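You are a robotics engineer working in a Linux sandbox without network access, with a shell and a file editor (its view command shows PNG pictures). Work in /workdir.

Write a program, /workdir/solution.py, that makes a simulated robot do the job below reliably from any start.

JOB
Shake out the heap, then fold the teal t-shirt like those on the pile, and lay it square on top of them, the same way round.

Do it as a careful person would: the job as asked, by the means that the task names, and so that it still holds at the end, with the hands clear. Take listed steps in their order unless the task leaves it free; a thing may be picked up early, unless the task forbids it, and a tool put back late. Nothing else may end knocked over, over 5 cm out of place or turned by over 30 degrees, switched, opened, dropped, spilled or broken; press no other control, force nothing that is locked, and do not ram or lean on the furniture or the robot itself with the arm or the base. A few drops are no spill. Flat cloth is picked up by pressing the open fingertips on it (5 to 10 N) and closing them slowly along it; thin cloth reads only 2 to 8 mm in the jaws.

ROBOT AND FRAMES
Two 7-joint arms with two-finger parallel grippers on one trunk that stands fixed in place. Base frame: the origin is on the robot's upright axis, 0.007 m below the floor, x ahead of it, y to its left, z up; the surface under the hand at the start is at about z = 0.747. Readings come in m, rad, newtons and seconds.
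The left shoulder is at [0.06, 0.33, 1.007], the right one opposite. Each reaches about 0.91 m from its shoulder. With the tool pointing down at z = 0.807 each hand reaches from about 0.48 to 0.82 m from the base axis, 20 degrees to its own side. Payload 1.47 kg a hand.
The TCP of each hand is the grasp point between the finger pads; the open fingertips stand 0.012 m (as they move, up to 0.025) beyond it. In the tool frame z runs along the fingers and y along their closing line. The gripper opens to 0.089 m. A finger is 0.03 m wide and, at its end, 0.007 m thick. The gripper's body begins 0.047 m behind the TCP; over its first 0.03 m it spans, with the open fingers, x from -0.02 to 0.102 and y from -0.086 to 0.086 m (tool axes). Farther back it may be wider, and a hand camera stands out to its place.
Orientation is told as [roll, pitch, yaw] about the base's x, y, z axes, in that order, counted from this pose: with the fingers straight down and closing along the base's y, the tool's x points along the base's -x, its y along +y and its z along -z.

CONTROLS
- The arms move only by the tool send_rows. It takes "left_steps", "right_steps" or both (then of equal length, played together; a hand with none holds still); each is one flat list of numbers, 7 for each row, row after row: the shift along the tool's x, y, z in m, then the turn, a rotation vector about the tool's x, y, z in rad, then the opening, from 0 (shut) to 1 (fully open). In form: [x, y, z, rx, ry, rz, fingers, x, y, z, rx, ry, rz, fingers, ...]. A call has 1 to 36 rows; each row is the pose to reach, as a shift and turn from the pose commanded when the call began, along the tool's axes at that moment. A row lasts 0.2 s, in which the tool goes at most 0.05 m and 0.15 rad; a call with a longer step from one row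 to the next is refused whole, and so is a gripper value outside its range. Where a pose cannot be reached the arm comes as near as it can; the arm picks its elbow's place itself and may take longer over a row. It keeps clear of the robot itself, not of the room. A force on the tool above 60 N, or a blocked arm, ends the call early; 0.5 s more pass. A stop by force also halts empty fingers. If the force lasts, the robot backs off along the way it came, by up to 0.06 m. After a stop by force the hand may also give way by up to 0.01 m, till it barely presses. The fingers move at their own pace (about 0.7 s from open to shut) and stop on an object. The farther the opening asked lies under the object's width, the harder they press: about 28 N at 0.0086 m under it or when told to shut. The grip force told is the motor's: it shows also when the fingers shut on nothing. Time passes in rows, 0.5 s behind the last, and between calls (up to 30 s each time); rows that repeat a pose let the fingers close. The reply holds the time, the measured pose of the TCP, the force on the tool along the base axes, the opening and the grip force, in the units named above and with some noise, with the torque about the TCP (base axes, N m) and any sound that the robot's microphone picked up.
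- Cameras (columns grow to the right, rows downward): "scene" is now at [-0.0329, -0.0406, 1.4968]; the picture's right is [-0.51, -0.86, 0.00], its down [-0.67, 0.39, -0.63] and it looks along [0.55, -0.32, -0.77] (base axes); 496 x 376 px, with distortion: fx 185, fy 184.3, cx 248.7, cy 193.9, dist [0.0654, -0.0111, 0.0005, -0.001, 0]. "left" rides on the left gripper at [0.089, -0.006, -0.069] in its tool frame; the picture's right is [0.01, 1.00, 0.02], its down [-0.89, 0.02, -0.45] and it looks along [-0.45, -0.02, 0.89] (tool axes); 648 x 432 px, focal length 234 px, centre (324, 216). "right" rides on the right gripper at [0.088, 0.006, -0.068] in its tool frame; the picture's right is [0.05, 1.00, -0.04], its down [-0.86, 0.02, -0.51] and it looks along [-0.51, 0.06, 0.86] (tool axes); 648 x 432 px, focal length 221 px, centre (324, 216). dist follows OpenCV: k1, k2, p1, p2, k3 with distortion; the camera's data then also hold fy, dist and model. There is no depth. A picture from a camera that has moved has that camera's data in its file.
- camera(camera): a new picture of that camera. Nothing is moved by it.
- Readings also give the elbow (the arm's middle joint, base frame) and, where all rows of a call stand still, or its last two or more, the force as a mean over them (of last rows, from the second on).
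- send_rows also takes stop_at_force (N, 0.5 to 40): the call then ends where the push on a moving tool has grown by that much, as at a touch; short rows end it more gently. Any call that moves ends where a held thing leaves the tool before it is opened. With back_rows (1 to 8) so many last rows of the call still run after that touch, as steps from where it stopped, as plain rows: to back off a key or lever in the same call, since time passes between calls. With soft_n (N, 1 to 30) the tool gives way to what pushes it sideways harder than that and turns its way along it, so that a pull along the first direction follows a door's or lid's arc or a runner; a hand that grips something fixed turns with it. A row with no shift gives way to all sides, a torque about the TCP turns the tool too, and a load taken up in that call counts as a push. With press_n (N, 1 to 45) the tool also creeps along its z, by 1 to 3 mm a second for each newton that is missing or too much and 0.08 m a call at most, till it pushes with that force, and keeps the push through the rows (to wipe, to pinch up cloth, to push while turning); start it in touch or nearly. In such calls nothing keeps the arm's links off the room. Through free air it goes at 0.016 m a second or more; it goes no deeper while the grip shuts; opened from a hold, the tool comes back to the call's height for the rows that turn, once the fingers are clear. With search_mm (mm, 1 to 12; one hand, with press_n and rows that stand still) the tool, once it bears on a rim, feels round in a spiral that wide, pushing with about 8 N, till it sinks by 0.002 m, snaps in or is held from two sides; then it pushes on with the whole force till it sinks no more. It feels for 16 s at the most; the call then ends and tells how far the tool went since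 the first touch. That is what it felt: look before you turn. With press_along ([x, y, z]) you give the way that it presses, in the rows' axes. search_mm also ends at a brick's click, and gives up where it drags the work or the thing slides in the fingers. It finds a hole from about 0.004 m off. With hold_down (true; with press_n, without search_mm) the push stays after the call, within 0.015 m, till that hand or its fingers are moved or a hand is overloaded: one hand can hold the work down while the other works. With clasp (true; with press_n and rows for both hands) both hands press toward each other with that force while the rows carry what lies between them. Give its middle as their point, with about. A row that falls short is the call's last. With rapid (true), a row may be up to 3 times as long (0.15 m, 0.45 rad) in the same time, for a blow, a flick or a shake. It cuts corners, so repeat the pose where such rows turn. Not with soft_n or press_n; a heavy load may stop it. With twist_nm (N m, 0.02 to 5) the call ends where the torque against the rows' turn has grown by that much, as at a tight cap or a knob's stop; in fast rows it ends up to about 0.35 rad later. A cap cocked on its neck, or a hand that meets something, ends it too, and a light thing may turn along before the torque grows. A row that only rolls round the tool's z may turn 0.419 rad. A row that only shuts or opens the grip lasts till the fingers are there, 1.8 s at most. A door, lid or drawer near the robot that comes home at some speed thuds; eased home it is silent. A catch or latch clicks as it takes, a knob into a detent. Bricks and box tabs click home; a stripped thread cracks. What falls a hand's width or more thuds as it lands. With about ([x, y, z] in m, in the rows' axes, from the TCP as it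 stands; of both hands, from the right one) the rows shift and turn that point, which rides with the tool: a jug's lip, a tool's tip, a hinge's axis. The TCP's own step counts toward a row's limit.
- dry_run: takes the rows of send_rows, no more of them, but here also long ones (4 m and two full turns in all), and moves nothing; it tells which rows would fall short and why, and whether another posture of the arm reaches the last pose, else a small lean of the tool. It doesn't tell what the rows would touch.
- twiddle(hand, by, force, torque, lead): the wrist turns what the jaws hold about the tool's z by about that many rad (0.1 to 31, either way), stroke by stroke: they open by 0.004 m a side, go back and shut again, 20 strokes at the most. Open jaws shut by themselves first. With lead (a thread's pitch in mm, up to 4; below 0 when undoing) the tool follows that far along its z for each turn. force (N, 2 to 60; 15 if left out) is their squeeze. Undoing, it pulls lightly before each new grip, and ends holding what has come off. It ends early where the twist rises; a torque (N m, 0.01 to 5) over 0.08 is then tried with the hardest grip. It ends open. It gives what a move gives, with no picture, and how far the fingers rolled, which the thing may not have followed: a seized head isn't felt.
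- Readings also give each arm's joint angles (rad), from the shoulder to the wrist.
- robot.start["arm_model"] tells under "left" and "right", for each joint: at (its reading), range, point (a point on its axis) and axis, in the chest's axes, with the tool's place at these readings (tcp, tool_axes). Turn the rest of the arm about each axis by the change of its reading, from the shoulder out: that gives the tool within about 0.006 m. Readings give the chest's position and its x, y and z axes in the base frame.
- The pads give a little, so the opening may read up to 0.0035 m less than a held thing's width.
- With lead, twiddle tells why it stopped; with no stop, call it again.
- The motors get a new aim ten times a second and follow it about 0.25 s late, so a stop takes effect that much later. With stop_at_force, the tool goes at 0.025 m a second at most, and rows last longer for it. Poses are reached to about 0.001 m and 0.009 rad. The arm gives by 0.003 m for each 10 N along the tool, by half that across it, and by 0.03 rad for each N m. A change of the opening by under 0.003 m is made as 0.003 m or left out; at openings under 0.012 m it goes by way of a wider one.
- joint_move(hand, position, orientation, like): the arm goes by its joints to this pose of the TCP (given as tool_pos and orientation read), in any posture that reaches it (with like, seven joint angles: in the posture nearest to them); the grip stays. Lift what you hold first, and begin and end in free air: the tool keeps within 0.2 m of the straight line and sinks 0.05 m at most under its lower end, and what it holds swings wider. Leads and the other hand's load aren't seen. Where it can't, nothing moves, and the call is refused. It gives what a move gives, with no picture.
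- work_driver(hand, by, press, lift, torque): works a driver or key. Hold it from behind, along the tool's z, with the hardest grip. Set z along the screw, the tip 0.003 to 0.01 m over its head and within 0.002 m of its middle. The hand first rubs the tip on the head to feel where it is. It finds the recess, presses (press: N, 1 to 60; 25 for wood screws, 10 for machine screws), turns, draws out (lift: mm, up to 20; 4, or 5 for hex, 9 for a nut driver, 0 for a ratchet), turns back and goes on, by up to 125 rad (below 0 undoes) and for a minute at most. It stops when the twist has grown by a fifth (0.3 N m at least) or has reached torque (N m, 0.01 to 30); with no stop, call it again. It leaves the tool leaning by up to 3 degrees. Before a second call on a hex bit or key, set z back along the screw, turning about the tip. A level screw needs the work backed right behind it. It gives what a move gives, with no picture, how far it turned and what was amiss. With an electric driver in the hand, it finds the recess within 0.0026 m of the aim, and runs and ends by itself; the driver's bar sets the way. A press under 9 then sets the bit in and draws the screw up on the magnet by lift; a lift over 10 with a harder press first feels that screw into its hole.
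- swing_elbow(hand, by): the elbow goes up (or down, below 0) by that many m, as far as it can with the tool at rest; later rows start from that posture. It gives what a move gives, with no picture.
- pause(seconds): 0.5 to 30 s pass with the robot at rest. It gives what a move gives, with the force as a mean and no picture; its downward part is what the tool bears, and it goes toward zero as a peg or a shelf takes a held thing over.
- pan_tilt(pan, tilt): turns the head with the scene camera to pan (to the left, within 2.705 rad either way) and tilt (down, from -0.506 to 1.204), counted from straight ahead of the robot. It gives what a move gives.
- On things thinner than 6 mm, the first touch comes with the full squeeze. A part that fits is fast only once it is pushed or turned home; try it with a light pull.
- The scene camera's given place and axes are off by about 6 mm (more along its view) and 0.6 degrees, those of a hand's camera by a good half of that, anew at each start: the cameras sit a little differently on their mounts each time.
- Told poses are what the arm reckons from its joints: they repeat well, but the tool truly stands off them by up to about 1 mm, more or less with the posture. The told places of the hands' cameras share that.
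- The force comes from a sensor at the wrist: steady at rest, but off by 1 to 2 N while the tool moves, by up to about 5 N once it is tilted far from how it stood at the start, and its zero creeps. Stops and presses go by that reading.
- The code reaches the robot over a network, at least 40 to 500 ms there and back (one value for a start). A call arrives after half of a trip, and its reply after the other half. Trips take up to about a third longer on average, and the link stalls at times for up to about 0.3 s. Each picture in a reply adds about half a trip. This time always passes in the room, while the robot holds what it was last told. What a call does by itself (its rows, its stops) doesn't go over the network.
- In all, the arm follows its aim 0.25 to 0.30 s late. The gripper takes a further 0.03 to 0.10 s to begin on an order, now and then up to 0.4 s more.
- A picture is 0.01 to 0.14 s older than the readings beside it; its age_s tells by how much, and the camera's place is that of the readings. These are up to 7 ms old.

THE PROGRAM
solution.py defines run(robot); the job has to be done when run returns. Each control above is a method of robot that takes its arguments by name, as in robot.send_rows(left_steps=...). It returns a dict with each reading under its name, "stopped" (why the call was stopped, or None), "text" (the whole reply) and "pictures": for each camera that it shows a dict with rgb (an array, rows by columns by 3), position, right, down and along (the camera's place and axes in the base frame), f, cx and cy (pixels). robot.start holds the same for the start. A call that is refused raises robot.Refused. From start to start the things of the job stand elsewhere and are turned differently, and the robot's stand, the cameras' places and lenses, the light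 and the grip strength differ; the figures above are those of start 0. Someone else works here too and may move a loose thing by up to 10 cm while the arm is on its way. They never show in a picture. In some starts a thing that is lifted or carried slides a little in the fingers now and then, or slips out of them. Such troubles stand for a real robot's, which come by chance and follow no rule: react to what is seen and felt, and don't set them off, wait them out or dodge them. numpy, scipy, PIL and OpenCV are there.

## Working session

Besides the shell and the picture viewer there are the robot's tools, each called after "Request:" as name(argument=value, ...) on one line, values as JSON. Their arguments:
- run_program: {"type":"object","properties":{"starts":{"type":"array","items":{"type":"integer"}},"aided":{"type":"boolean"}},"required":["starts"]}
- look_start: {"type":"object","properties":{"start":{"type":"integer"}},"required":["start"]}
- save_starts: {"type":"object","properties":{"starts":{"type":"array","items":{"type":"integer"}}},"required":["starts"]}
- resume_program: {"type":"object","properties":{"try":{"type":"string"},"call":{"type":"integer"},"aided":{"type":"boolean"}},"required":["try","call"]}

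Start 0 reads:
t: 0.0
left_tool_pos: [0.3883, -0.0528, 1.0519]
left_orientation: [0.0, 0.002, 0.0]
left_ft_force: [0.0, 0.0, 0.0]
left_ft_torque: [0.0, 0.0, 0.0]
left_finger_gap: 0.0889
left_grasp_force: 0.1
left_joint angles: [0.803, 0.086, 0.061, 1.695, -0.005, 1.361, -2.276]
left_elbow: [0.111, 0.272, 1.294]
right_tool_pos: [0.3895, -0.4432, 1.0783]
right_orientation: [-0.002, 0.0, -0.002]
right_ft_force: [0.0, 0.0, 0.0]
right_ft_torque: [0.0, 0.0, 0.0]
right_finger_gap: 0.0889
right_grasp_force: 0.0
right_joint angles: [-1.007, -0.524, 0.51, 2.138, 0.248, 1.471, 2.562]
right_elbow: [0.025, -0.2259, 1.2839]
chest position: [0.0, 0.0001, 1.007]
chest axes: [[1.0, -0.0002, 0.0], [0.0002, 1.0, 0.0], [0.0, 0.0, 1.0]]
head pan, tilt: [-0.532, 0.883]
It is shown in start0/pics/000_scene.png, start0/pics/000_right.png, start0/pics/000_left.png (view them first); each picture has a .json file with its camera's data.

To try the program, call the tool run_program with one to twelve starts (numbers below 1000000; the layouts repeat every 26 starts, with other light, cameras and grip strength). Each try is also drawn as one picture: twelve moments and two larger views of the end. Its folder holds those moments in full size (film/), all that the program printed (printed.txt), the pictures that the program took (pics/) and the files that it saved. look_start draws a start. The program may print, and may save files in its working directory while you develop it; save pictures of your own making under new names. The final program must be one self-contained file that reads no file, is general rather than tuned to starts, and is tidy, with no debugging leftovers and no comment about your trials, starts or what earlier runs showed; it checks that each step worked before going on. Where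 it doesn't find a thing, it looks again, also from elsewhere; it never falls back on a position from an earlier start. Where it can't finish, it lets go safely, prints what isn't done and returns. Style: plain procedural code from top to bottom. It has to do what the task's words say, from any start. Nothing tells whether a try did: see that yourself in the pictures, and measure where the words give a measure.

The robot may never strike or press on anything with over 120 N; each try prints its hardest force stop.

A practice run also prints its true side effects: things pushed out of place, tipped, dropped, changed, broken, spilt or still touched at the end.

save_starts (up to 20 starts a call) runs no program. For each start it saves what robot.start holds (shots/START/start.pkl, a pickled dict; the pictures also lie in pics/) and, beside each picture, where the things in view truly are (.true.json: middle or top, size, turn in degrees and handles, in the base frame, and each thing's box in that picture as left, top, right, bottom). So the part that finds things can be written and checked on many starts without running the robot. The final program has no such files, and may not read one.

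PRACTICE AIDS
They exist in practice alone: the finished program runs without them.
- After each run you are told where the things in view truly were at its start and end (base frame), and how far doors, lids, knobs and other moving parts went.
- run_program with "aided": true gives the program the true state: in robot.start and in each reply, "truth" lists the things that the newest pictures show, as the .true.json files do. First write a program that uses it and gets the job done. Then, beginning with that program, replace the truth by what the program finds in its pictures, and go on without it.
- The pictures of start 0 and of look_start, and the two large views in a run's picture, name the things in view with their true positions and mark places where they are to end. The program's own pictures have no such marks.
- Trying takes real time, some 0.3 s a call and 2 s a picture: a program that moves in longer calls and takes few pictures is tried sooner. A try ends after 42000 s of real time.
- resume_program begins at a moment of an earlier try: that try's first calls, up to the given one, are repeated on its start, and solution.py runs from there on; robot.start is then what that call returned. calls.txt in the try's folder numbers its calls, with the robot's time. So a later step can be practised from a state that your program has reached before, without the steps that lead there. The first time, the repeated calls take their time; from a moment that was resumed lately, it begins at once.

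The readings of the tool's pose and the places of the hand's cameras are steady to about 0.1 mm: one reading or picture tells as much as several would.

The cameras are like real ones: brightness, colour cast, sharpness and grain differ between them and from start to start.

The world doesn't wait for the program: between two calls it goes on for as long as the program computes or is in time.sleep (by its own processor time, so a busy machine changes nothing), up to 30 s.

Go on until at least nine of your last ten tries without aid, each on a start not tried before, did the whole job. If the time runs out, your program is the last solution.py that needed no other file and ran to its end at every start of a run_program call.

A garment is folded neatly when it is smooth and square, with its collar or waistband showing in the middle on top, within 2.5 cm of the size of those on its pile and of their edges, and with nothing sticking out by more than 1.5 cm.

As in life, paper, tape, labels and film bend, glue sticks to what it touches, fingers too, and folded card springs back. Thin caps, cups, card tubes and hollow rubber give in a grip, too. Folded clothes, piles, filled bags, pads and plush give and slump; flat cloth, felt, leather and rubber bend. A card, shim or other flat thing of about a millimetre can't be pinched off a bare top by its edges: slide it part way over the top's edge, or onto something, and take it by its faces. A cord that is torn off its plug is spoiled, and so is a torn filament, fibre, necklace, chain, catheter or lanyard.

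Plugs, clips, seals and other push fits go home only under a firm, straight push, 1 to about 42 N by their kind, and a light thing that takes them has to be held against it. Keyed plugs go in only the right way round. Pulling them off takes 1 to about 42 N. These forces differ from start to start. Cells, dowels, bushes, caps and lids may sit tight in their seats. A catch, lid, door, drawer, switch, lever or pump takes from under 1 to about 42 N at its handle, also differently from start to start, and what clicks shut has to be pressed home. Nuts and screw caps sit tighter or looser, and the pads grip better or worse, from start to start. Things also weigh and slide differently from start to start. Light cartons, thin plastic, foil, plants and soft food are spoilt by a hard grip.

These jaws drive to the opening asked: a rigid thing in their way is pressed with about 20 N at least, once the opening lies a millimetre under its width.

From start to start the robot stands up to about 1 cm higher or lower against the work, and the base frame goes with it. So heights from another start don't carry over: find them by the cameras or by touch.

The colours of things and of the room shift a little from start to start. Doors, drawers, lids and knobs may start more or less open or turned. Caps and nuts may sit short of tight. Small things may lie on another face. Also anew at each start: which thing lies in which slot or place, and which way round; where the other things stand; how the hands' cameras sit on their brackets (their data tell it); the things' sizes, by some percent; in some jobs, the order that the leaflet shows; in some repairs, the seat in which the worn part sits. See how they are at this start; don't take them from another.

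```bash
cd /workdir; ls -laR . | head -50; cat start0/pics/*.json; nproc; free -g; python3 -V
```

```text
.:
total 16
drwxr-xr-x  4 agent agent 4096 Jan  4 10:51 .
drwxr-xr-x 22 root  root  4096 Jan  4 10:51 ..
drwxr-xr-x  2 agent agent 4096 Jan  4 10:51 pics
drwxr-xr-x  3 agent agent 4096 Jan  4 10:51 start0

./pics:
total 8
drwxr-xr-x 2 agent agent 4096 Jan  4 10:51 .
drwxr-xr-x 4 agent agent 4096 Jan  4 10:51 ..

./start0:
total 12
drwxr-xr-x 3 agent agent 4096 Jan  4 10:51 .
drwxr-xr-x 4 agent agent 4096 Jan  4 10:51 ..
drwxr-xr-x 2 agent agent 4096 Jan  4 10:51 pics

./start0/pics:
total 1008
drwxr-xr-x 2 agent agent   4096 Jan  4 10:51 .
drwxr-xr-x 3 agent agent   4096 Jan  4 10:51 ..
-rw-r--r-- 1 agent agent    200 Jan  1  1970 000_left.json
-rw-r--r-- 1 agent agent 417179 Jan  1  1970 000_left.png
-rw-r--r-- 1 agent agent    198 Jan  1  1970 000_right.json
-rw-r--r-- 1 agent agent 375880 Jan  1  1970 000_right.png
-rw-r--r-- 1 agent agent    278 Jan  1  1970 000_scene.json
-rw-r--r-- 1 agent agent 215679 Jan  1  1970 000_scene.png
{"position": [0.2992, -0.0591, 1.1204], "right": [-0.011, 0.9996, -0.0254], "down": [0.8946, 0.0212, 0.4462], "along": [0.4466, -0.0178, -0.8945], "f": 234.0, "cx": 324.0, "cy": 216.0, "age_s": 0.027}{"position": [0.3019, -0.437, 1.1463], "right": [-0.0521, 0.9978, 0.0414], "down": [0.8613, 0.0239, 0.5076], "along": [0.5055, 0.0622, -0.8606], "f": 220.6, "cx": 324.0, "cy": 216.0, "age_s": 0.038}{"position": [-0.0329, -0.0406, 1.4968], "right": [-0.5072, -0.8618, 0.0], "down": [-0.6662, 0.3921, -0.6343], "along": [0.5467, -0.3217, -0.773], "f": 185.0, "cx": 248.7, "cy": 193.9, "fy": 184.3, "dist": [0.0654, -0.0111, 0.0005, -0.001, 0], "model": "radial", "age_s": 0.034}2
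               total        used        free      shared  buff/cache   available
Mem:               3           0           3           0           0           3
Swap:              0           0           0
Python 3.13.15
```

View /workdir/start0/pics/000_scene.png

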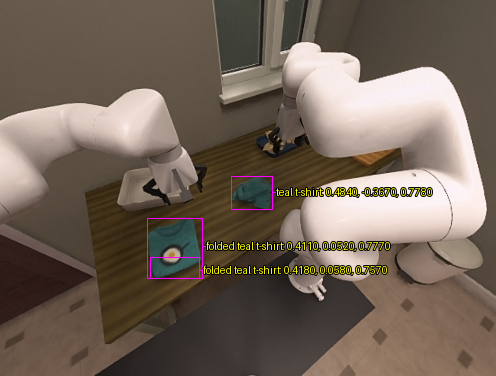

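View /workdir/start0/pics/000_right.png

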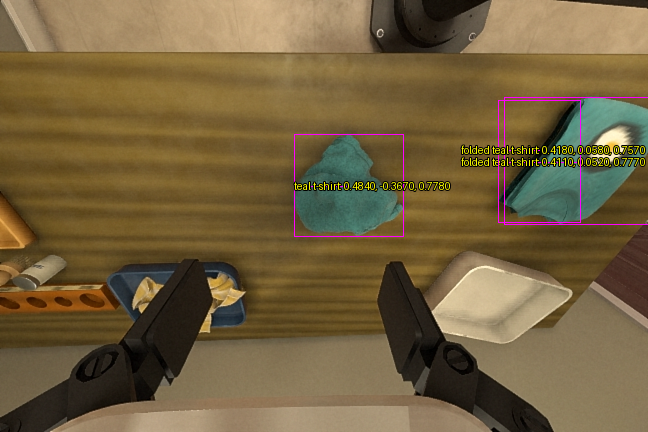

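View /workdir/start0/pics/000_left.png

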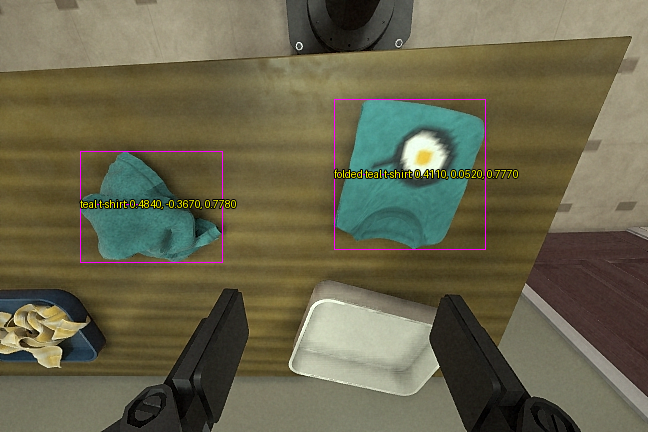

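Request:
save_starts(starts=[0,1,2,3,4,5,6,7,8,9,10,11,12])

```text
shots/0: start.pkl, pics/000_scene.true.json, pics/000_right.true.json, pics/000_left.true.json
shots/1: start.pkl, pics/000_scene.true.json, pics/000_right.true.json, pics/000_left.true.json
shots/2: start.pkl, pics/000_scene.true.json, pics/000_right.true.json, pics/000_left.true.json
shots/3: start.pkl, pics/000_scene.true.json, pics/000_right.true.json, pics/000_left.true.json
shots/4: start.pkl, pics/000_scene.true.json, pics/000_right.true.json, pics/000_left.true.json
shots/5: start.pkl, pics/000_scene.true.json, pics/000_right.true.json, pics/000_left.true.json
shots/6: start.pkl, pics/000_scene.true.json, pics/000_right.true.json, pics/000_left.true.json
shots/7: start.pkl, pics/000_scene.true.json, pics/000_right.true.json, pics/000_left.true.json
shots/8: start.pkl, pics/000_scene.true.json, pics/000_right.true.json, pics/000_left.true.json
shots/9: start.pkl, pics/000_scene.true.json, pics/000_right.true.json, pics/000_left.true.json
shots/10: start.pkl, pics/000_scene.true.json, pics/000_right.true.json, pics/000_left.true.json
shots/11: start.pkl, pics/000_scene.true.json, pics/000_right.true.json, pics/000_left.true.json
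shots/12: start.pkl, pics/000_scene.true.json, pics/000_right.true.json, pics/000_left.true.json
```

Request:
look_start(start=1)

```text
t: 0.0
left_tool_pos: [0.3893, -0.0418, 1.076]
left_orientation: [0.0, 0.0, 0.0]
left_ft_force: [0.0, 0.0, 0.0]
left_ft_torque: [0.0, 0.0, 0.0]
left_finger_gap: 0.0889
left_grasp_force: 0.0
left_joint angles: [0.675, 0.065, 0.178, 1.655, -0.012, 1.424, -2.286]
left_elbow: [0.109, 0.2791, 1.296]
right_tool_pos: [0.4379, -0.4543, 1.0592]
right_orientation: [0.0, 0.0, 0.0]
right_ft_force: [0.0, 0.0, 0.0]
right_ft_torque: [0.0, 0.0, 0.0]
right_finger_gap: 0.0889
right_grasp_force: 0.1
right_joint angles: [-1.257, -0.414, 0.771, 2.053, 0.288, 1.401, 2.562]
right_elbow: [0.0689, -0.2402, 1.2899]
chest position: [0.0002, -0.0001, 1.007]
chest axes: [[1.0, 0.0003, 0.0], [-0.0003, 1.0, 0.0], [0.0, 0.0, 1.0]]
head pan, tilt: [-0.513, 0.89]
pictures: runs/002_start1/pics/000_scene.png, runs/002_start1/pics/000_right.png, runs/002_start1/pics/000_left.png
```

```bash
cd /workdir; ls shots/0 shots/0/pics; cat shots/0/pics/*.true.json; python3 -c "
import pickle
s=pickle.load(open('shots/0/start.pkl','rb'))
for k,v in s.items():
    if k=='pictures':
        for c,p in v.items(): print(c,{a:(b if a!='rgb' else b.shape) for a,b in p.items()})
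    else: print(k,repr(v))
"; pip list 2>/dev/null; which gcc g++ cc clang
```

```text
shots/0:
pics
start.pkl

shots/0/pics:
000_left.json
000_left.png
000_left.true.json
000_right.json
000_right.png
000_right.true.json
000_scene.json
000_scene.png
000_scene.true.json
{"time_s": 0.0, "things": [{"name": "teal t-shirt", "centre": [0.484, -0.367, 0.778], "corners": [[0.371, -0.377, 0.757], [0.5, -0.469, 0.765], [0.566, -0.339, 0.765], [0.509, -0.252, 0.764]], "top_z": 0.85, "own_corners": [[0.507, -0.301, 0.759], [0.437, -0.35, 0.761], [0.484, -0.356, 0.748], [0.517, -0.287, 0.748]], "lies_open": 0.18, "neck": [0.487, -0.34, 0.758], "box": [80, 151, 222, 262]}, {"name": "folded teal t-shirt", "centre": [0.411, 0.052, 0.777], "corners": [[0.288, -0.002, 0.777], [0.486, -0.053, 0.783], [0.512, 0.131, 0.785], [0.308, 0.136, 0.777]], "top_z": 0.788, "box": [334, 99, 485, 249]}, {"name": "folded teal t-shirt", "centre": [0.418, 0.058, 0.757], "corners": [[0.293, 0.009, 0.759], [0.487, -0.05, 0.764], [0.521, 0.131, 0.765], [0.319, 0.145, 0.76]], "top_z": 0.767}]}{"time_s": 0.0, "things": [{"name": "teal t-shirt", "centre": [0.484, -0.367, 0.778], "corners": [[0.371, -0.377, 0.757], [0.5, -0.469, 0.765], [0.566, -0.339, 0.765], [0.509, -0.252, 0.764]], "top_z": 0.85, "own_corners": [[0.507, -0.301, 0.759], [0.437, -0.35, 0.761], [0.484, -0.356, 0.748], [0.517, -0.287, 0.748]], "lies_open": 0.18, "neck": [0.487, -0.34, 0.758], "box": [294, 134, 403, 236]}, {"name": "folded teal t-shirt", "centre": [0.411, 0.052, 0.777], "corners": [[0.288, -0.002, 0.777], [0.486, -0.053, 0.783], [0.512, 0.131, 0.785], [0.308, 0.136, 0.777]], "top_z": 0.788, "box": [504, 97, 648, 224]}, {"name": "folded teal t-shirt", "centre": [0.418, 0.058, 0.757], "corners": [[0.293, 0.009, 0.759], [0.487, -0.05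, 0.764], [0.521, 0.131, 0.765], [0.319, 0.145, 0.76]], "top_z": 0.767, "box": [498, 100, 580, 222]}]}{"time_s": 0.0, "things": [{"name": "teal t-shirt", "centre": [0.484, -0.367, 0.778], "corners": [[0.371, -0.377, 0.757], [0.5, -0.469, 0.765], [0.566, -0.339, 0.765], [0.509, -0.252, 0.764]], "top_z": 0.85, "own_corners": [[0.507, -0.301, 0.759], [0.437, -0.35, 0.761], [0.484, -0.356, 0.748], [0.517, -0.287, 0.748]], "lies_open": 0.18, "neck": [0.487, -0.34, 0.758], "box": [231, 176, 272, 209]}, {"name": "folded teal t-shirt", "centre": [0.411, 0.052, 0.777], "corners": [[0.288, -0.002, 0.777], [0.486, -0.053, 0.783], [0.512, 0.131, 0.785], [0.308, 0.136, 0.777]], "top_z": 0.788, "box": [147, 218, 202, 278]}, {"name": "folded teal t-shirt", "centre": [0.418, 0.058, 0.757], "corners": [[0.293, 0.009, 0.759], [0.487, -0.05, 0.764], [0.521, 0.131, 0.765], [0.319, 0.145, 0.76]], "top_z": 0.767, "box": [150, 257, 199, 278]}]}stopped None
text 't: 0.0\nleft_tool_pos: [0.3883, -0.0528, 1.0519]\nleft_orientation: [0.0, 0.002, 0.0]\nleft_ft_force: [0.0, 0.0, 0.0]\nleft_ft_torque: [0.0, 0.0, 0.0]\nleft_finger_gap: 0.0889\nleft_grasp_force: 0.1\nleft_joint angles: [0.803, 0.086, 0.061, 1.695, -0.005, 1.361, -2.276]\nleft_elbow: [0.111, 0.272, 1.294]\nright_tool_pos: [0.3895, -0.4432, 1.0783]\nright_orientation: [-0.002, 0.0, -0.002]\nright_ft_force: [0.0, 0.0, 0.0]\nright_ft_torque: [0.0, 0.0, 0.0]\nright_finger_gap: 0.0889\nright_grasp_force: 0.0\nright_joint angles: [-1.007, -0.524, 0.51, 2.138, 0.248, 1.471, 2.562]\nright_elbow: [0.025, -0.2259, 1.2839]\nchest position: [0.0, 0.0001, 1.007]\nchest axes: [[1.0, -0.0002, 0.0], [0.0002, 1.0, 0.0], [0.0, 0.0, 1.0]]\nhead pan, tilt: [-0.532, 0.883]'
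t 0.0
left_tool_pos [0.3883, -0.0528, 1.0519]
left_orientation [0.0, 0.002, 0.0]
left_ft_force [0.0, 0.0, 0.0]
left_ft_torque [0.0, 0.0, 0.0]
left_finger_gap 0.0889
left_grasp_force 0.1
left_joint angles [0.803, 0.086, 0.061, 1.695, -0.005, 1.361, -2.276]
left_elbow [0.111, 0.272, 1.294]
right_tool_pos [0.3895, -0.4432, 1.0783]
right_orientation [-0.002, 0.0, -0.002]
right_ft_force [0.0, 0.0, 0.0]
right_ft_torque [0.0, 0.0, 0.0]
right_finger_gap 0.0889
right_grasp_force 0.0
right_joint angles [-1.007, -0.524, 0.51, 2.138, 0.248, 1.471, 2.562]
right_elbow [0.025, -0.2259, 1.2839]
chest position [0.0, 0.0001, 1.007]
chest axes [[1.0, -0.0002, 0.0], [0.0002, 1.0, 0.0], [0.0, 0.0, 1.0]]
head pan, tilt [-0.532, 0.883]
scene {'position': array([-0.0329, -0.0406,  1.4968]), 'right': array([-0.5072, -0.8618,  0.    ]), 'down': array([-0.6662,  0.3921, -0.6343]), 'along': array([ 0.5467, -0.3217, -0.773 ]), 'f': 185.0, 'cx': 248.7, 'cy': 193.9, 'fy': 184.3, 'dist': array([ 0.0654, -0.0111,  0.0005, -0.001 ,  0.    ]), 'model': 'radial', 'age_s': 0.034, 'rgb': (376, 496, 3)}
right {'position': array([ 0.3019, -0.437 ,  1.1463]), 'right': array([-0.0521,  0.9978,  0.0414]), 'down': array([0.8613, 0.0239, 0.5076]), 'along': array([ 0.5055,  0.0622, -0.8606]), 'f': 220.6, 'cx': 324.0, 'cy': 216.0, 'age_s': 0.038, 'rgb': (432, 648, 3)}
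left {'position': array([ 0.2992, -0.0591,  1.1204]), 'right': array([-0.011 ,  0.9996, -0.0254]), 'down': array([0.8946, 0.0212, 0.4462]), 'along': array([ 0.4466, -0.0178, -0.8945]), 'f': 234.0, 'cx': 324.0, 'cy': 216.0, 'age_s': 0.027, 'rgb': (432, 648, 3)}
arm_model {'left': {'at': [0.80338, 0.0857, 0.06126, 1.69524, -0.00506, 1.36188, -2.27556], 'range': [[-3.05433, 3.05433], [-2.02458, 2.05949], [-3.05433, 3.05433], [-0.05236, 3.15905], [-3.05433, 3.05433], [-1.65806, 3.10669], [-3.05433, 3.05433]], 'point': [[0.06, 0.33, 0.0], [0.06, 0.33, 0.0], [0.0774, 0.312, 0.2919], [0.1113, 0.2722, 0.2874], [0.3392, 0.005, 0.2919], [0.3392, 0.005, 0.2919], [0.3884, -0.0528, 0.1948]], 'axis': [[0.0, 0.0, -1.0], [0.7197, 0.6942, 0.0], [-0.0594, 0.0616, -0.9963], [0.7608, 0.649, -0.0052], [-0.6339, 0.7448, 0.2084], [0.7615, 0.6482, -0.0003], [0.0009, -0.0005, 1.0]], 'slides': [False, False, False, False, False, False, False], 'tcp': [0.3883, -0.0527, 0.045], 'tool_axes': [[-1.0, -0.0004, 0.0009], [-0.0004, 1.0, 0.0005], [-0.0009, 0.0005, -1.0]]}, 'right': {'at': [-1.0074, -0.52377, 0.50964, 2.1382, 0.24714, 1.47219, 2.56249], 'range': [[-3.05433, 3.05433], [-2.02458, 2.05949], [-3.05433, 3.05433], [-0.05236, 3.15905], [-3.05433, 3.05433], [-1.65806, 3.10669], [-3.05433, 3.05433]], 'point': [[0.06, -0.33, 0.0], [0.06, -0.33, 0.0], [-0.0183, -0.2061, 0.2537], [0.0246, -0.226, 0.2766], [0.326, -0.4013, 0.3181], [0.326, -0.4013, 0.3181], [0.3896, -0.4431, 0.2212]], 'axis': [[0.0, 0.0, 1.0], [0.8455, 0.5341, 0.0], [-0.2671, 0.4228, 0.866], [0.5125, 0.8233, -0.2439], [0.8318, -0.5465, -0.0972], [0.5491, 0.8358, -0.0004], [0.0009, -0.001, -1.0]], 'slides': [False, False, False, False, False, False, False], 'tcp': [0.3897, -0.4433, 0.0714], 'tool_axes': [[-1.0, 0.0022, -0.0009], [0.0022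, 1.0, -0.001], [0.0009, -0.001, -1.0]]}}which: no gcc in (/usr/local/sbin:/usr/local/bin:/usr/sbin:/usr/bin:/sbin:/bin)
which: no g++ in (/usr/local/sbin:/usr/local/bin:/usr/sbin:/usr/bin:/sbin:/bin)
which: no cc in (/usr/local/sbin:/usr/local/bin:/usr/sbin:/usr/bin:/sbin:/bin)
which: no clang in (/usr/local/sbin:/usr/local/bin:/usr/sbin:/usr/bin:/sbin:/bin)
```

View /workdir/runs/002_start1/pics/000_scene.png

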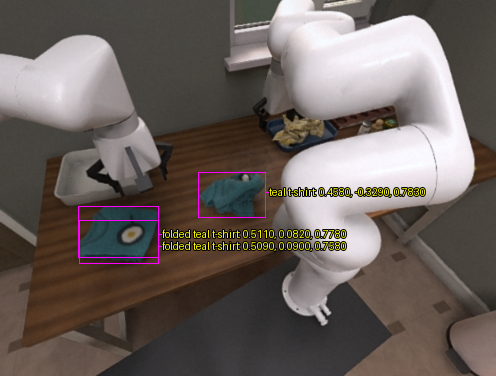

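```bash
cd /workdir; python3 -c "
import numpy,scipy,cv2,PIL;print(numpy.__version__,scipy.__version__,cv2.__version__,PIL.__version__)
import pkgutil;print([m.name for m in pkgutil.iter_modules() if 'site-packages' in str(m.module_finder)])"
mkdir -p dev view; cat > dev/util.py <<'E'
import numpy as np, cv2, pickle, json, glob
def proj(p,P):
    d=np.asarray(P,float)-p['position']
    z=d@p['along']; x=d@p['right']/z; y=d@p['down']/z
    if 'dist' in p:
        k1,k2,p1,p2,k3=p['dist'][:5]; r2=x*x+y*y; g=1+k1*r2+k2*r2*r2+k3*r2**3
        x,y=x*g+2*p1*x*y+p2*(r2+2*x*x), y*g+p1*(r2+2*y*y)+2*p2*x*y
    return np.stack([p['cx']+p['f']*x,p['cy']+p.get('fy',p['f'])*y],-1),z
def ortho(p,z,x0=0.15,x1=0.95,y0=-0.9,y1=0.4,res=0.002):
    X,Y=np.meshgrid(np.arange(x1,x0,-res),np.arange(y1,y0,-res),indexing='ij')
    uv,d=proj(p,np.stack([X,Y,X*0+z],-1)); uv[d<0]=-1
    return cv2.remap(p['rgb'],uv[...,0].astype('f4'),uv[...,1].astype('f4'),cv2.INTER_LINEAR)
def loadpic(f):
    p=json.load(open(f.replace('.png','.json')))
    p={k:(np.array(v) if isinstance(v,list) else v) for k,v in p.items()}
    p['rgb']=cv2.imread(f)[...,::-1].copy(); return p
def montage(ims,n,f=None,labels=None):
    h=max(i.shape[0] for i in ims); w=max(i.shape[1] for i in ims)
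    m=np.zeros((h*((len(ims)+n-1)//n),w*n,3),'u1')
    for k,i in enumerate(ims):
        if i.ndim==2: i=np.dstack([i]*3)
        m[k//n*h:k//n*h+i.shape[0],k%n*w:k%n*w+i.shape[1]]=i
        if labels: cv2.putText(m,str(labels[k]),(k%n*w+4,k//n*h+16),0,0.5,(255,255,0),1)
    if f: cv2.imwrite(f,m[...,::-1])
    return m
E
cat > dev/a.py <<'E'
from util import *
ims=[]
for s in range(12):
    S=pickle.load(open(f'shots/{s}/start.pkl','rb'))
    T=json.load(open(f'shots/{s}/pics/000_scene.true.json'))['things']
    print(s,S['left_tool_pos'],S['right_tool_pos'],S['head pan, tilt'],[(c,p['rgb'].shape,p['f'],p.get('model'),p.get('dist')) for c,p in S['pictures'].items()],S['pictures']['scene']['position'])
    for t in T:
        c=np.array(t['corners']); print('   ',t['name'],t['centre'],t['top_z'],np.linalg.norm(c-np.roll(c,1,0),axis=1).round(3),t.get('lies_open'))
    a=ortho(S['pictures']['left'],.75,res=.0025); b=ortho(S['pictures']['right'],.75,res=.0025)
    a[:,230:]=b[:,230:]; ims.append(a)
montage(ims,3,'view/a.png',list(range(12)))
E
PYTHONPATH=dev python3 dev/a.py
```

```text
2.3.5 1.16.1 4.12.0 12.3.0
['OpenGL', 'PIL', 'absl', 'etils', 'fsspec', 'glfw', 'importlib_resources', 'mujoco', 'numpy', 'scipy', 'typing_extensions', 'zipp']Traceback (most recent call last):
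  File "/workdir/dev/a.py", line 1, in <module>
    from util import *
  File "/workdir/dev/util.py", line 1, in <module>
    import numpy as np, cv2, pickle, json, glob
ModuleNotFoundError: No module named 'cv2'
```

View /workdir/view/a.png

```text
The path /workdir/view/a.png does not exist. Please provide a valid path.
```

```bash
cd /workdir; echo $PYTHONPATH; python3 dev/a.py; python3 -c "import mujoco;print(mujoco.__version__)"
```

```text
0 [0.3883, -0.0528, 1.0519] [0.3895, -0.4432, 1.0783] [-0.532, 0.883] [('scene', (376, 496, 3), 185.0, 'radial', array([ 0.0654, -0.0111,  0.0005, -0.001 ,  0.    ])), ('right', (432, 648, 3), 220.6, None, None), ('left', (432, 648, 3), 234.0, None, None)] [-0.0329 -0.0406  1.4968]
    teal t-shirt [0.484, -0.367, 0.778] 0.85 [0.186 0.159 0.146 0.104] 0.18
    folded teal t-shirt [0.411, 0.052, 0.777] 0.788 [0.139 0.205 0.186 0.204] None
    folded teal t-shirt [0.418, 0.058, 0.757] 0.767 [0.138 0.203 0.184 0.203] None
1 [0.3893, -0.0418, 1.076] [0.4379, -0.4543, 1.0592] [-0.513, 0.89] [('scene', (376, 496, 3), 247.2, 'radial', array([ 0.0572, -0.0085, -0.0001, -0.0007,  0.    ])), ('right', (432, 648, 3), 240.8, None, None), ('left', (432, 648, 3), 245.3, None, None)] [-0.0325 -0.0392  1.4962]
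    teal t-shirt [0.458, -0.329, 0.783] 0.868 [0.179 0.131 0.195 0.128] 0.2
    folded teal t-shirt [0.511, 0.082, 0.778] 0.788 [0.204 0.139 0.204 0.186] None
    folded teal t-shirt [0.509, 0.09, 0.758] 0.768 [0.203 0.139 0.202 0.185] None
2 [0.4625, -0.0214, 0.9998] [0.4188, -0.4846, 1.0599] [-0.361, 0.859] [('scene', (376, 496, 3), 197.3, 'radial', array([ 0.1   , -0.0317, -0.0008,  0.0003,  0.    ])), ('right', (432, 648, 3), 242.3, None, None), ('left', (432, 648, 3), 252.3, None, None)] [-0.0257 -0.0289  1.4987]
    teal t-shirt [0.56, -0.277, 0.763] 0.824 [0.134 0.125 0.163 0.163] 0.19
    folded teal t-shirt [0.492, 0.071, 0.765] 0.775 [0.139 0.204 0.185 0.204] None
    folded teal t-shirt [0.498, 0.077, 0.745] 0.755 [0.139 0.202 0.185 0.202] None
3.10.0Traceback (most recent call last):
  File "/workdir/dev/a.py", line 8, in <module>
    c=np.array(t['corners']); print('   ',t['name'],t['centre'],t['top_z'],np.linalg.norm(c-np.roll(c,1,0),axis=1).round(3),t.get('lies_open'))
               ~^^^^^^^^^^^
KeyError: 'corners'
```

View /workdir/view/a.png

```text
The path /workdir/view/a.png does not exist. Please provide a valid path.
```

```bash
cd /workdir; sed -i "s/    for t in T:/    for t in [t for t in T if 'corners' in t or print('   ',t)]:/" dev/a.py; python3 dev/a.py | cut -c1-260
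```

```text
0 [0.3883, -0.0528, 1.0519] [0.3895, -0.4432, 1.0783] [-0.532, 0.883] [('scene', (376, 496, 3), 185.0, 'radial', array([ 0.0654, -0.0111,  0.0005, -0.001 ,  0.    ])), ('right', (432, 648, 3), 220.6, None, None), ('left', (432, 648, 3), 234.0, None, None)] [-0
    teal t-shirt [0.484, -0.367, 0.778] 0.85 [0.186 0.159 0.146 0.104] 0.18
    folded teal t-shirt [0.411, 0.052, 0.777] 0.788 [0.139 0.205 0.186 0.204] None
    folded teal t-shirt [0.418, 0.058, 0.757] 0.767 [0.138 0.203 0.184 0.203] None
1 [0.3893, -0.0418, 1.076] [0.4379, -0.4543, 1.0592] [-0.513, 0.89] [('scene', (376, 496, 3), 247.2, 'radial', array([ 0.0572, -0.0085, -0.0001, -0.0007,  0.    ])), ('right', (432, 648, 3), 240.8, None, None), ('left', (432, 648, 3), 245.3, None, None)] [-0.0
    teal t-shirt [0.458, -0.329, 0.783] 0.868 [0.179 0.131 0.195 0.128] 0.2
    folded teal t-shirt [0.511, 0.082, 0.778] 0.788 [0.204 0.139 0.204 0.186] None
    folded teal t-shirt [0.509, 0.09, 0.758] 0.768 [0.203 0.139 0.202 0.185] None
2 [0.4625, -0.0214, 0.9998] [0.4188, -0.4846, 1.0599] [-0.361, 0.859] [('scene', (376, 496, 3), 197.3, 'radial', array([ 0.1   , -0.0317, -0.0008,  0.0003,  0.    ])), ('right', (432, 648, 3), 242.3, None, None), ('left', (432, 648, 3), 252.3, None, None)] [-0
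    {'name': 'white basket', 'centre': [0.776, 0.144, 0.765], 'size': [0.3, 0.23, 0.06], 'yaw': -80.0, 'tilt': 0, 'foot_top_z': [0.735, 0.795], 'box': [118, 144, 191, 199]}
    teal t-shirt [0.56, -0.277, 0.763] 0.824 [0.134 0.125 0.163 0.163] 0.19
    folded teal t-shirt [0.492, 0.071, 0.765] 0.775 [0.139 0.204 0.185 0.204] None
    folded teal t-shirt [0.498, 0.077, 0.745] 0.755 [0.139 0.202 0.185 0.202] None
3 [0.4602, -0.0483, 0.974] [0.2891, -0.2649, 1.0059] [-0.368, 0.853] [('scene', (376, 496, 3), 222.6, 'radial', array([ 0.0594, -0.0112, -0.0003,  0.0013,  0.    ])), ('right', (432, 648, 3), 215.8, None, None), ('left', (432, 648, 3), 249.5, None, None)] [-0.
    teal t-shirt [0.587, -0.277, 0.763] 0.823 [0.144 0.163 0.214 0.077] 0.19
    folded teal t-shirt [0.562, -0.043, 0.763] 0.774 [0.204 0.139 0.204 0.187] None
    folded teal t-shirt [0.564, -0.035, 0.743] 0.753 [0.203 0.139 0.202 0.185] None
4 [0.3891, -0.044, 1.0941] [0.3148, -0.4495, 1.0184] [-0.421, 0.805] [('scene', (376, 496, 3), 223.8, 'radial', array([ 0.0721, -0.0146,  0.0011, -0.0008,  0.    ])), ('right', (432, 648, 3), 231.9, None, None), ('left', (432, 648, 3), 235.4, None, None)] [-0.
    teal t-shirt [0.652, -0.338, 0.765] 0.845 [0.217 0.119 0.195 0.054] 0.2
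    folded teal t-shirt [0.506, -0.102, 0.763] 0.773 [0.139 0.204 0.186 0.204] None
    folded teal t-shirt [0.514, -0.102, 0.743] 0.753 [0.139 0.203 0.186 0.203] None
5 [0.4595, -0.0585, 0.9816] [0.3481, -0.4514, 1.112] [-0.457, 0.833] [('scene', (376, 496, 3), 188.6, 'radial', array([0.0656, 0.001 , 0.0004, 0.0021, 0.    ])), ('right', (432, 648, 3), 223.7, None, None), ('left', (432, 648, 3), 209.6, None, None)] [-0.0276 
    {'name': 'white basket', 'centre': [0.788, 0.002, 0.775], 'size': [0.3, 0.23, 0.06], 'yaw': -98.0, 'tilt': 0, 'foot_top_z': [0.745, 0.805], 'box': [136, 154, 203, 201]}
    teal t-shirt [0.57, -0.367, 0.771] 0.835 [0.19  0.093 0.188 0.142] 0.2
    folded teal t-shirt [0.432, 0.012, 0.775] 0.785 [0.204 0.14  0.204 0.186] None
    folded teal t-shirt [0.436, 0.02, 0.755] 0.765 [0.203 0.14  0.202 0.184] None
6 [0.4612, -0.0436, 1.0102] [0.3788, -0.5168, 1.11] [-0.592, 0.841] [('scene', (376, 496, 3), 249.4, 'radial', array([ 0.0642, -0.0122, -0.0023, -0.0013,  0.    ])), ('right', (432, 648, 3), 200.8, None, None), ('left', (432, 648, 3), 234.9, None, None)] [-0.0
    {'name': 'white basket', 'centre': [0.83, -0.104, 0.777], 'size': [0.3, 0.23, 0.06], 'yaw': -80.0, 'tilt': 0, 'foot_top_z': [0.747, 0.807], 'box': [97, 132, 194, 202]}
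    teal t-shirt [0.467, -0.402, 0.775] 0.851 [0.158 0.172 0.212 0.079] 0.22
    folded teal t-shirt [0.496, -0.008, 0.777] 0.788 [0.204 0.139 0.203 0.186] None
    folded teal t-shirt [0.501, -0.001, 0.757] 0.767 [0.203 0.14  0.202 0.185] None
7 [0.3885, -0.05, 1.0558] [0.3565, -0.4153, 1.1087] [-0.559, 0.843] [('scene', (376, 496, 3), 247.2, 'radial', array([ 0.1   , -0.0271,  0.0022,  0.0002,  0.    ])), ('right', (432, 648, 3), 242.0, None, None), ('left', (432, 648, 3), 200.4, None, None)] [-0.0
    teal t-shirt [0.478, -0.383, 0.782] 0.863 [0.152 0.122 0.186 0.124] 0.18
    folded teal t-shirt [0.432, -0.035, 0.778] 0.789 [0.139 0.203 0.185 0.204] None
    folded teal t-shirt [0.44, -0.033, 0.758] 0.768 [0.138 0.202 0.185 0.202] None
8 [0.4588, -0.0583, 0.9725] [0.352, -0.4717, 1.1027] [-0.379, 0.885] [('scene', (376, 496, 3), 217.3, 'radial', array([ 0.1   , -0.0164, -0.0001,  0.0016,  0.    ])), ('right', (432, 648, 3), 203.5, None, None), ('left', (432, 648, 3), 221.1, None, None)] [-0.
    {'name': 'white basket', 'centre': [0.731, 0.144, 0.761], 'size': [0.3, 0.23, 0.06], 'yaw': -81.0, 'tilt': 0, 'foot_top_z': [0.731, 0.791], 'box': [101, 156, 189, 223]}
    teal t-shirt [0.513, -0.286, 0.763] 0.84 [0.2   0.109 0.208 0.113] 0.21
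    folded teal t-shirt [0.449, -0.048, 0.761] 0.772 [0.204 0.139 0.204 0.187] None
    folded teal t-shirt [0.454, -0.041, 0.741] 0.751 [0.139 0.202 0.185 0.203] None
9 [0.4934, -0.0298, 1.0344] [0.4139, -0.4869, 1.0413] [-0.698, 0.784] [('scene', (376, 496, 3), 204.0, 'radial', array([0.058 , 0.0023, 0.0003, 0.0005, 0.    ])), ('right', (432, 648, 3), 246.9, None, None), ('left', (432, 648, 3), 202.3, None, None)] [-0.0364
    {'name': 'white basket', 'centre': [0.774, 0.001, 0.767], 'size': [0.3, 0.23, 0.06], 'yaw': -78.0, 'tilt': 0, 'foot_top_z': [0.737, 0.797], 'box': [61, 189, 159, 260]}
    teal t-shirt [0.408, -0.383, 0.769] 0.865 [0.2   0.069 0.193 0.129] 0.19
    folded teal t-shirt [0.426, -0.05, 0.767] 0.777 [0.204 0.139 0.203 0.185] None
    folded teal t-shirt [0.426, -0.042, 0.747] 0.757 [0.202 0.139 0.203 0.185] None
10 [0.3835, -0.0764, 1.0884] [0.4383, -0.4672, 1.0655] [-0.604, 0.845] [('scene', (376, 496, 3), 207.8, 'radial', array([ 0.0891,  0.0004, -0.0004, -0.0019,  0.    ])), ('right', (432, 648, 3), 247.4, None, None), ('left', (432, 648, 3), 226.5, None, None)] [-
    teal t-shirt [0.506, -0.367, 0.777] 0.865 [0.184 0.143 0.165 0.119] 0.22
    folded teal t-shirt [0.424, 0.019, 0.774] 0.785 [0.204 0.14  0.205 0.187] None
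    folded teal t-shirt [0.427, 0.027, 0.754] 0.765 [0.203 0.139 0.203 0.185] None
11 [0.3876, -0.0533, 1.0564] [0.4292, -0.455, 1.1056] [-0.656, 0.852] [('scene', (376, 496, 3), 255.6, 'radial', array([ 0.0786, -0.0115,  0.0009,  0.0007,  0.    ])), ('right', (432, 648, 3), 200.1, None, None), ('left', (432, 648, 3), 229.5, None, None)] [-0
    teal t-shirt [0.484, -0.421, 0.776] 0.859 [0.162 0.121 0.134 0.132] 0.18
    folded teal t-shirt [0.429, -0.067, 0.769] 0.78 [0.204 0.139 0.204 0.186] None
    folded teal t-shirt [0.433, -0.059, 0.749] 0.759 [0.203 0.139 0.202 0.185] None
```

View /workdir/view/a.png

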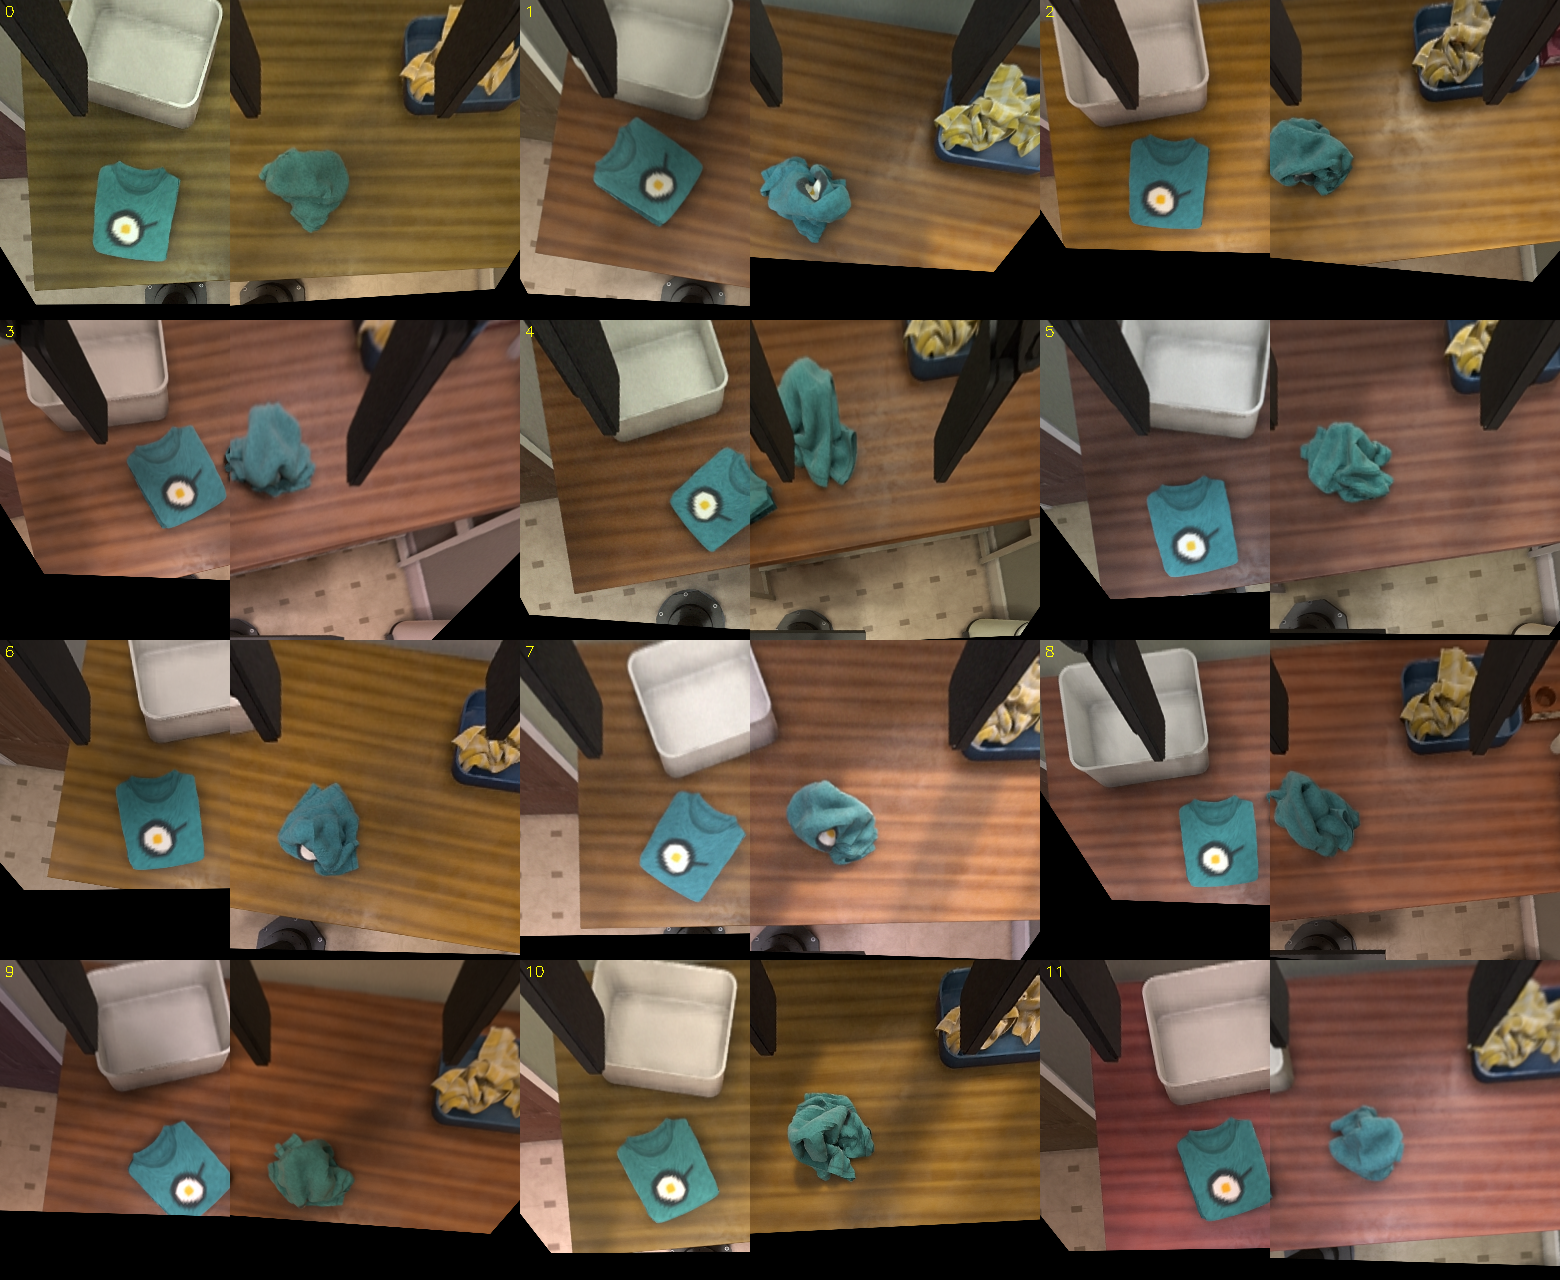

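```bash
cd /workdir; cat > dev/lib0.py <<'E'
import time
import numpy as np
import cv2
from scipy.spatial.transform import Rotation as Rot

DOWN = np.diag([-1.0, 1.0, -1.0])
S = {}

def note(r):
    S['r'] = r
    return r

def pose(h):
    r = S['r']
    return np.array(r[h + '_tool_pos']), Rot.from_euler('xyz', r[h + '_orientation']).as_matrix() @ DOWN

def ori(roll=0, pitch=0, yaw=0):
    return Rot.from_euler('xyz', [roll, pitch, yaw]).as_matrix() @ DOWN

def play(robot, paths, **kw):
    n = max(len(p) for p in paths.values())
    base = {h: pose(h) for h in paths}
    for i in range(0, n, 36):
        args = {}
        for h, path in paths.items():
            p0, R0 = base[h]
            rows = []
            for k in range(i, min(n, i + 36)):
                p, R, g = path[min(k, len(path) - 1)]
                rows += [*(R0.T @ (p - p0)), *Rot.from_matrix(R0.T @ R).as_rotvec(), g]
            base[h] = (p, R)
            S[h] = g
            args[h + '_steps'] = [float(v) for v in rows]
        r = note(robot.send_rows(**args, **kw))
        if r['stopped']:
            print('stopped', r['stopped'])
            break
    return r

def line(a, b, g, n):
    w = Rot.from_matrix(a[1].T @ b[1]).as_rotvec()
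    return [(a[0] + (np.array(b[0]) - a[0]) * t, a[1] @ Rot.from_rotvec(w * t).as_matrix(), g) for t in np.arange(1, n + 1) / n]

def move(robot, goals, step=0.045, turn=0.14, **kw):
    n = 1
    full = {}
    for h, (p, R, g) in goals.items():
        a = pose(h)
        p = a[0] if p is None else np.array(p, float)
        R = a[1] if R is None else R
        full[h] = (a, (p, R), S[h] if g is None else g)
        n = max(n, int(np.ceil(np.linalg.norm(p - a[0]) / step)), int(np.ceil(Rot.from_matrix(a[1].T @ R).magnitude() / turn)))
    return play(robot, {h: line(*v, n) for h, v in full.items()}, **kw)

def truth(r):
    for t in r.get('truth', []):
        if t['name'] == 'teal t-shirt':
            return t

def init(robot):
    note(robot.start)
    for h in ('left', 'right'):
        g = robot.start[h + '_finger_gap']
        S[h] = 0.0 if robot.start[h + '_grasp_force'] > 5 else min(1.0, g / 0.0889)
E
cat > dev/e1.py <<'E'

def run(robot):
    init(robot)
    t0 = time.time()
    T = truth(robot.start)
    print(robot.start['truth'])
    c = np.array(T['centre'])
    r = move(robot, {'right': ([c[0], c[1], 0.92], ori(), 0.7), 'left': ([0.45, 0.1, 1.05], ori(), 1)})
    print(r['text'], list(r), list(r['pictures']), time.time() - t0)
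    r = move(robot, {'right': ([c[0], c[1], 0.80], ori(), 0.7)}, stop_at_force=4)
    print(r['text'], time.time() - t0)
    r = move(robot, {'right': (None, None, 0.0)})
    print(r['text'], time.time() - t0)
    r = move(robot, {'right': ([0.5, -0.35, 1.35], None, 0.0)})
    print(r['text'], truth(r), time.time() - t0)
    r = move(robot, {'left': ([0.5, 0.05, 1.05], ori(0, -1.1, -1.57), 1.0)})
    print(r['text'], truth(r), time.time() - t0)
    for cam in ('left', 'right', 'scene'):
        r = robot.camera(camera=cam)
        print(r['text'], list(r), truth(r), time.time() - t0)
E
cat dev/lib0.py dev/e1.py > solution.py
```

```text
(no output)
```

Request:
run_program(starts=[0], aided=true)

```text
start 0: the program ran to its end; ended at 22 s after 8 calls; force stops 0; side effects: child tee is still touched; picture: runs/003_start0/film.png
truly, at the start (base frame, m): teal t-shirt middle [0.484, -0.367, 0.778], its own corners (two of the hem, then the upper outer ends) [[0.507, -0.301, 0.759], [0.437, -0.35, 0.761], [0.484, -0.356, 0.748], [0.517, -0.287, 0.748]], the middle of its top edge [0.487, -0.34, 0.758], 18% lying open; folded teal t-shirt middle [0.411, 0.052, 0.777]; folded teal t-shirt middle [0.418, 0.058, 0.757]
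truly, at the end (base frame, m): teal t-shirt middle [0.503, -0.348, 1.199], its own corners (two of the hem, then the upper outer ends) [[0.515, -0.307, 1.204], [0.414, -0.353, 1.077], [0.531, -0.379, 1.05], [0.546, -0.297, 1.149]], the middle of its top edge [0.463, -0.341, 1.187], 15% lying open; folded teal t-shirt middle [0.411, 0.052, 0.777]; folded teal t-shirt middle [0.418, 0.058, 0.757]; white basket middle [0.768, 0.033, 0.777], turned -107.0 degrees

left_ft_force: [1.0, -0.1, 1.5]
left_ft_torque: [0.18, 0.11, -0.1]
left_finger_gap: 0.0889
left_grasp_force: 0.0
left_joint angles: [2.314, -2.018, -0.932, 2.22, -1.482, 1.429, -3.065]
left_elbow: [0.2791, 0.506, 0.9091]
left hand out of reach, approached as far as the arm can: row 12 (row 12: joint 2, 7 at its end (1 is at the shoulder); short by 0.005 m and 0.122 rad)
right_tool_pos: [0.4993, -0.3481, 1.2959]
right_orientation: [0.005, 0.0, 0.0]
right_ft_force: [0.3, 0.3, -0.2]
right_ft_torque: [-0.04, 0.05, 0.02]
right_finger_gap: 0.0104
right_grasp_force: 25.4
right_joint angles: [0.288, 0.529, -1.258, 0.382, 0.808, 2.41, 2.875]
right_elbow: [0.229, -0.332, 1.2521]
left joints allow a turn about the tool's z of: [0.0, -6.109]
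chest position: [0.0, 0.0001, 1.007]
chest axes: [[1.0, 0.0, 0.0], [0.0, 1.0, 0.0], [0.0, 0.0, 1.0]]
head pan, tilt: [-0.532, 0.883] {'name': 'teal t-shirt', 'centre': [0.503, -0.348, 1.199], 'corners': [[0.409, -0.313, 1.174], [0.516, -0.422, 1.135], [0.598, -0.361, 1.095], [0.554, -0.272, 1.152]], 'top_z': 1.307, 'own_corners': [[0.515, -0.307, 1.204], [0.414, -0.353, 1.077], [0.531, -0.38, 1.05], [0.547, -0.297, 1.149]], 'lies_open': 0.15, 'neck': [0.463, -0.341, 1.187]} 236.68531918525696
taken ['stopped', 'text', 'taken', 'truth', 'pictures'] {'name': 'teal t-shirt', 'centre': [0.503, -0.348, 1.199], 'corners': [[0.41, -0.313, 1.173], [0.516, -0.423, 1.135], [0.598, -0.361, 1.095], [0.553, -0.272, 1.152]], 'top_z': 1.307, 'own_corners': [[0.515, -0.307, 1.204], [0.414, -0.353, 1.077], [0.531, -0.379, 1.05], [0.546, -0.297, 1.149]], 'lies_open': 0.15, 'neck': [0.463, -0.341, 1.187]} 239.2185573577881
taken ['stopped', 'text', 'taken', 'truth', 'pictures'] {'name': 'teal t-shirt', 'centre': [0.503, -0.348, 1.199], 'corners': [[0.41, -0.313, 1.174], [0.516, -0.422, 1.135], [0.598, -0.361, 1.095], [0.553, -0.272, 1.152]], 'top_z': 1.307, 'own_corners': [[0.515, -0.307, 1.204], [0.414, -0.353, 1.077], [0.531, -0.379, 1.05], [0.546, -0.297, 1.149]], 'lies_open': 0.15, 'neck': [0.463, -0.341, 1.187]} 242.9523811340332
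taken ['stopped', 'text', 'taken', 'truth', 'pictures'] {'name': 'teal t-shirt', 'centre': [0.503, -0.348, 1.199], 'corners': [[0.41, -0.313, 1.174], [0.516, -0.422, 1.135], [0.598, -0.362, 1.095], [0.553, -0.272, 1.152]], 'top_z': 1.307, 'own_corners': [[0.515, -0.307, 1.204], [0.414, -0.353, 1.077], [0.531, -0.379, 1.05], [0.546, -0.297, 1.149]], 'lies_open': 0.15, 'neck': [0.463, -0.341, 1.187]} 246.55719757080078
```

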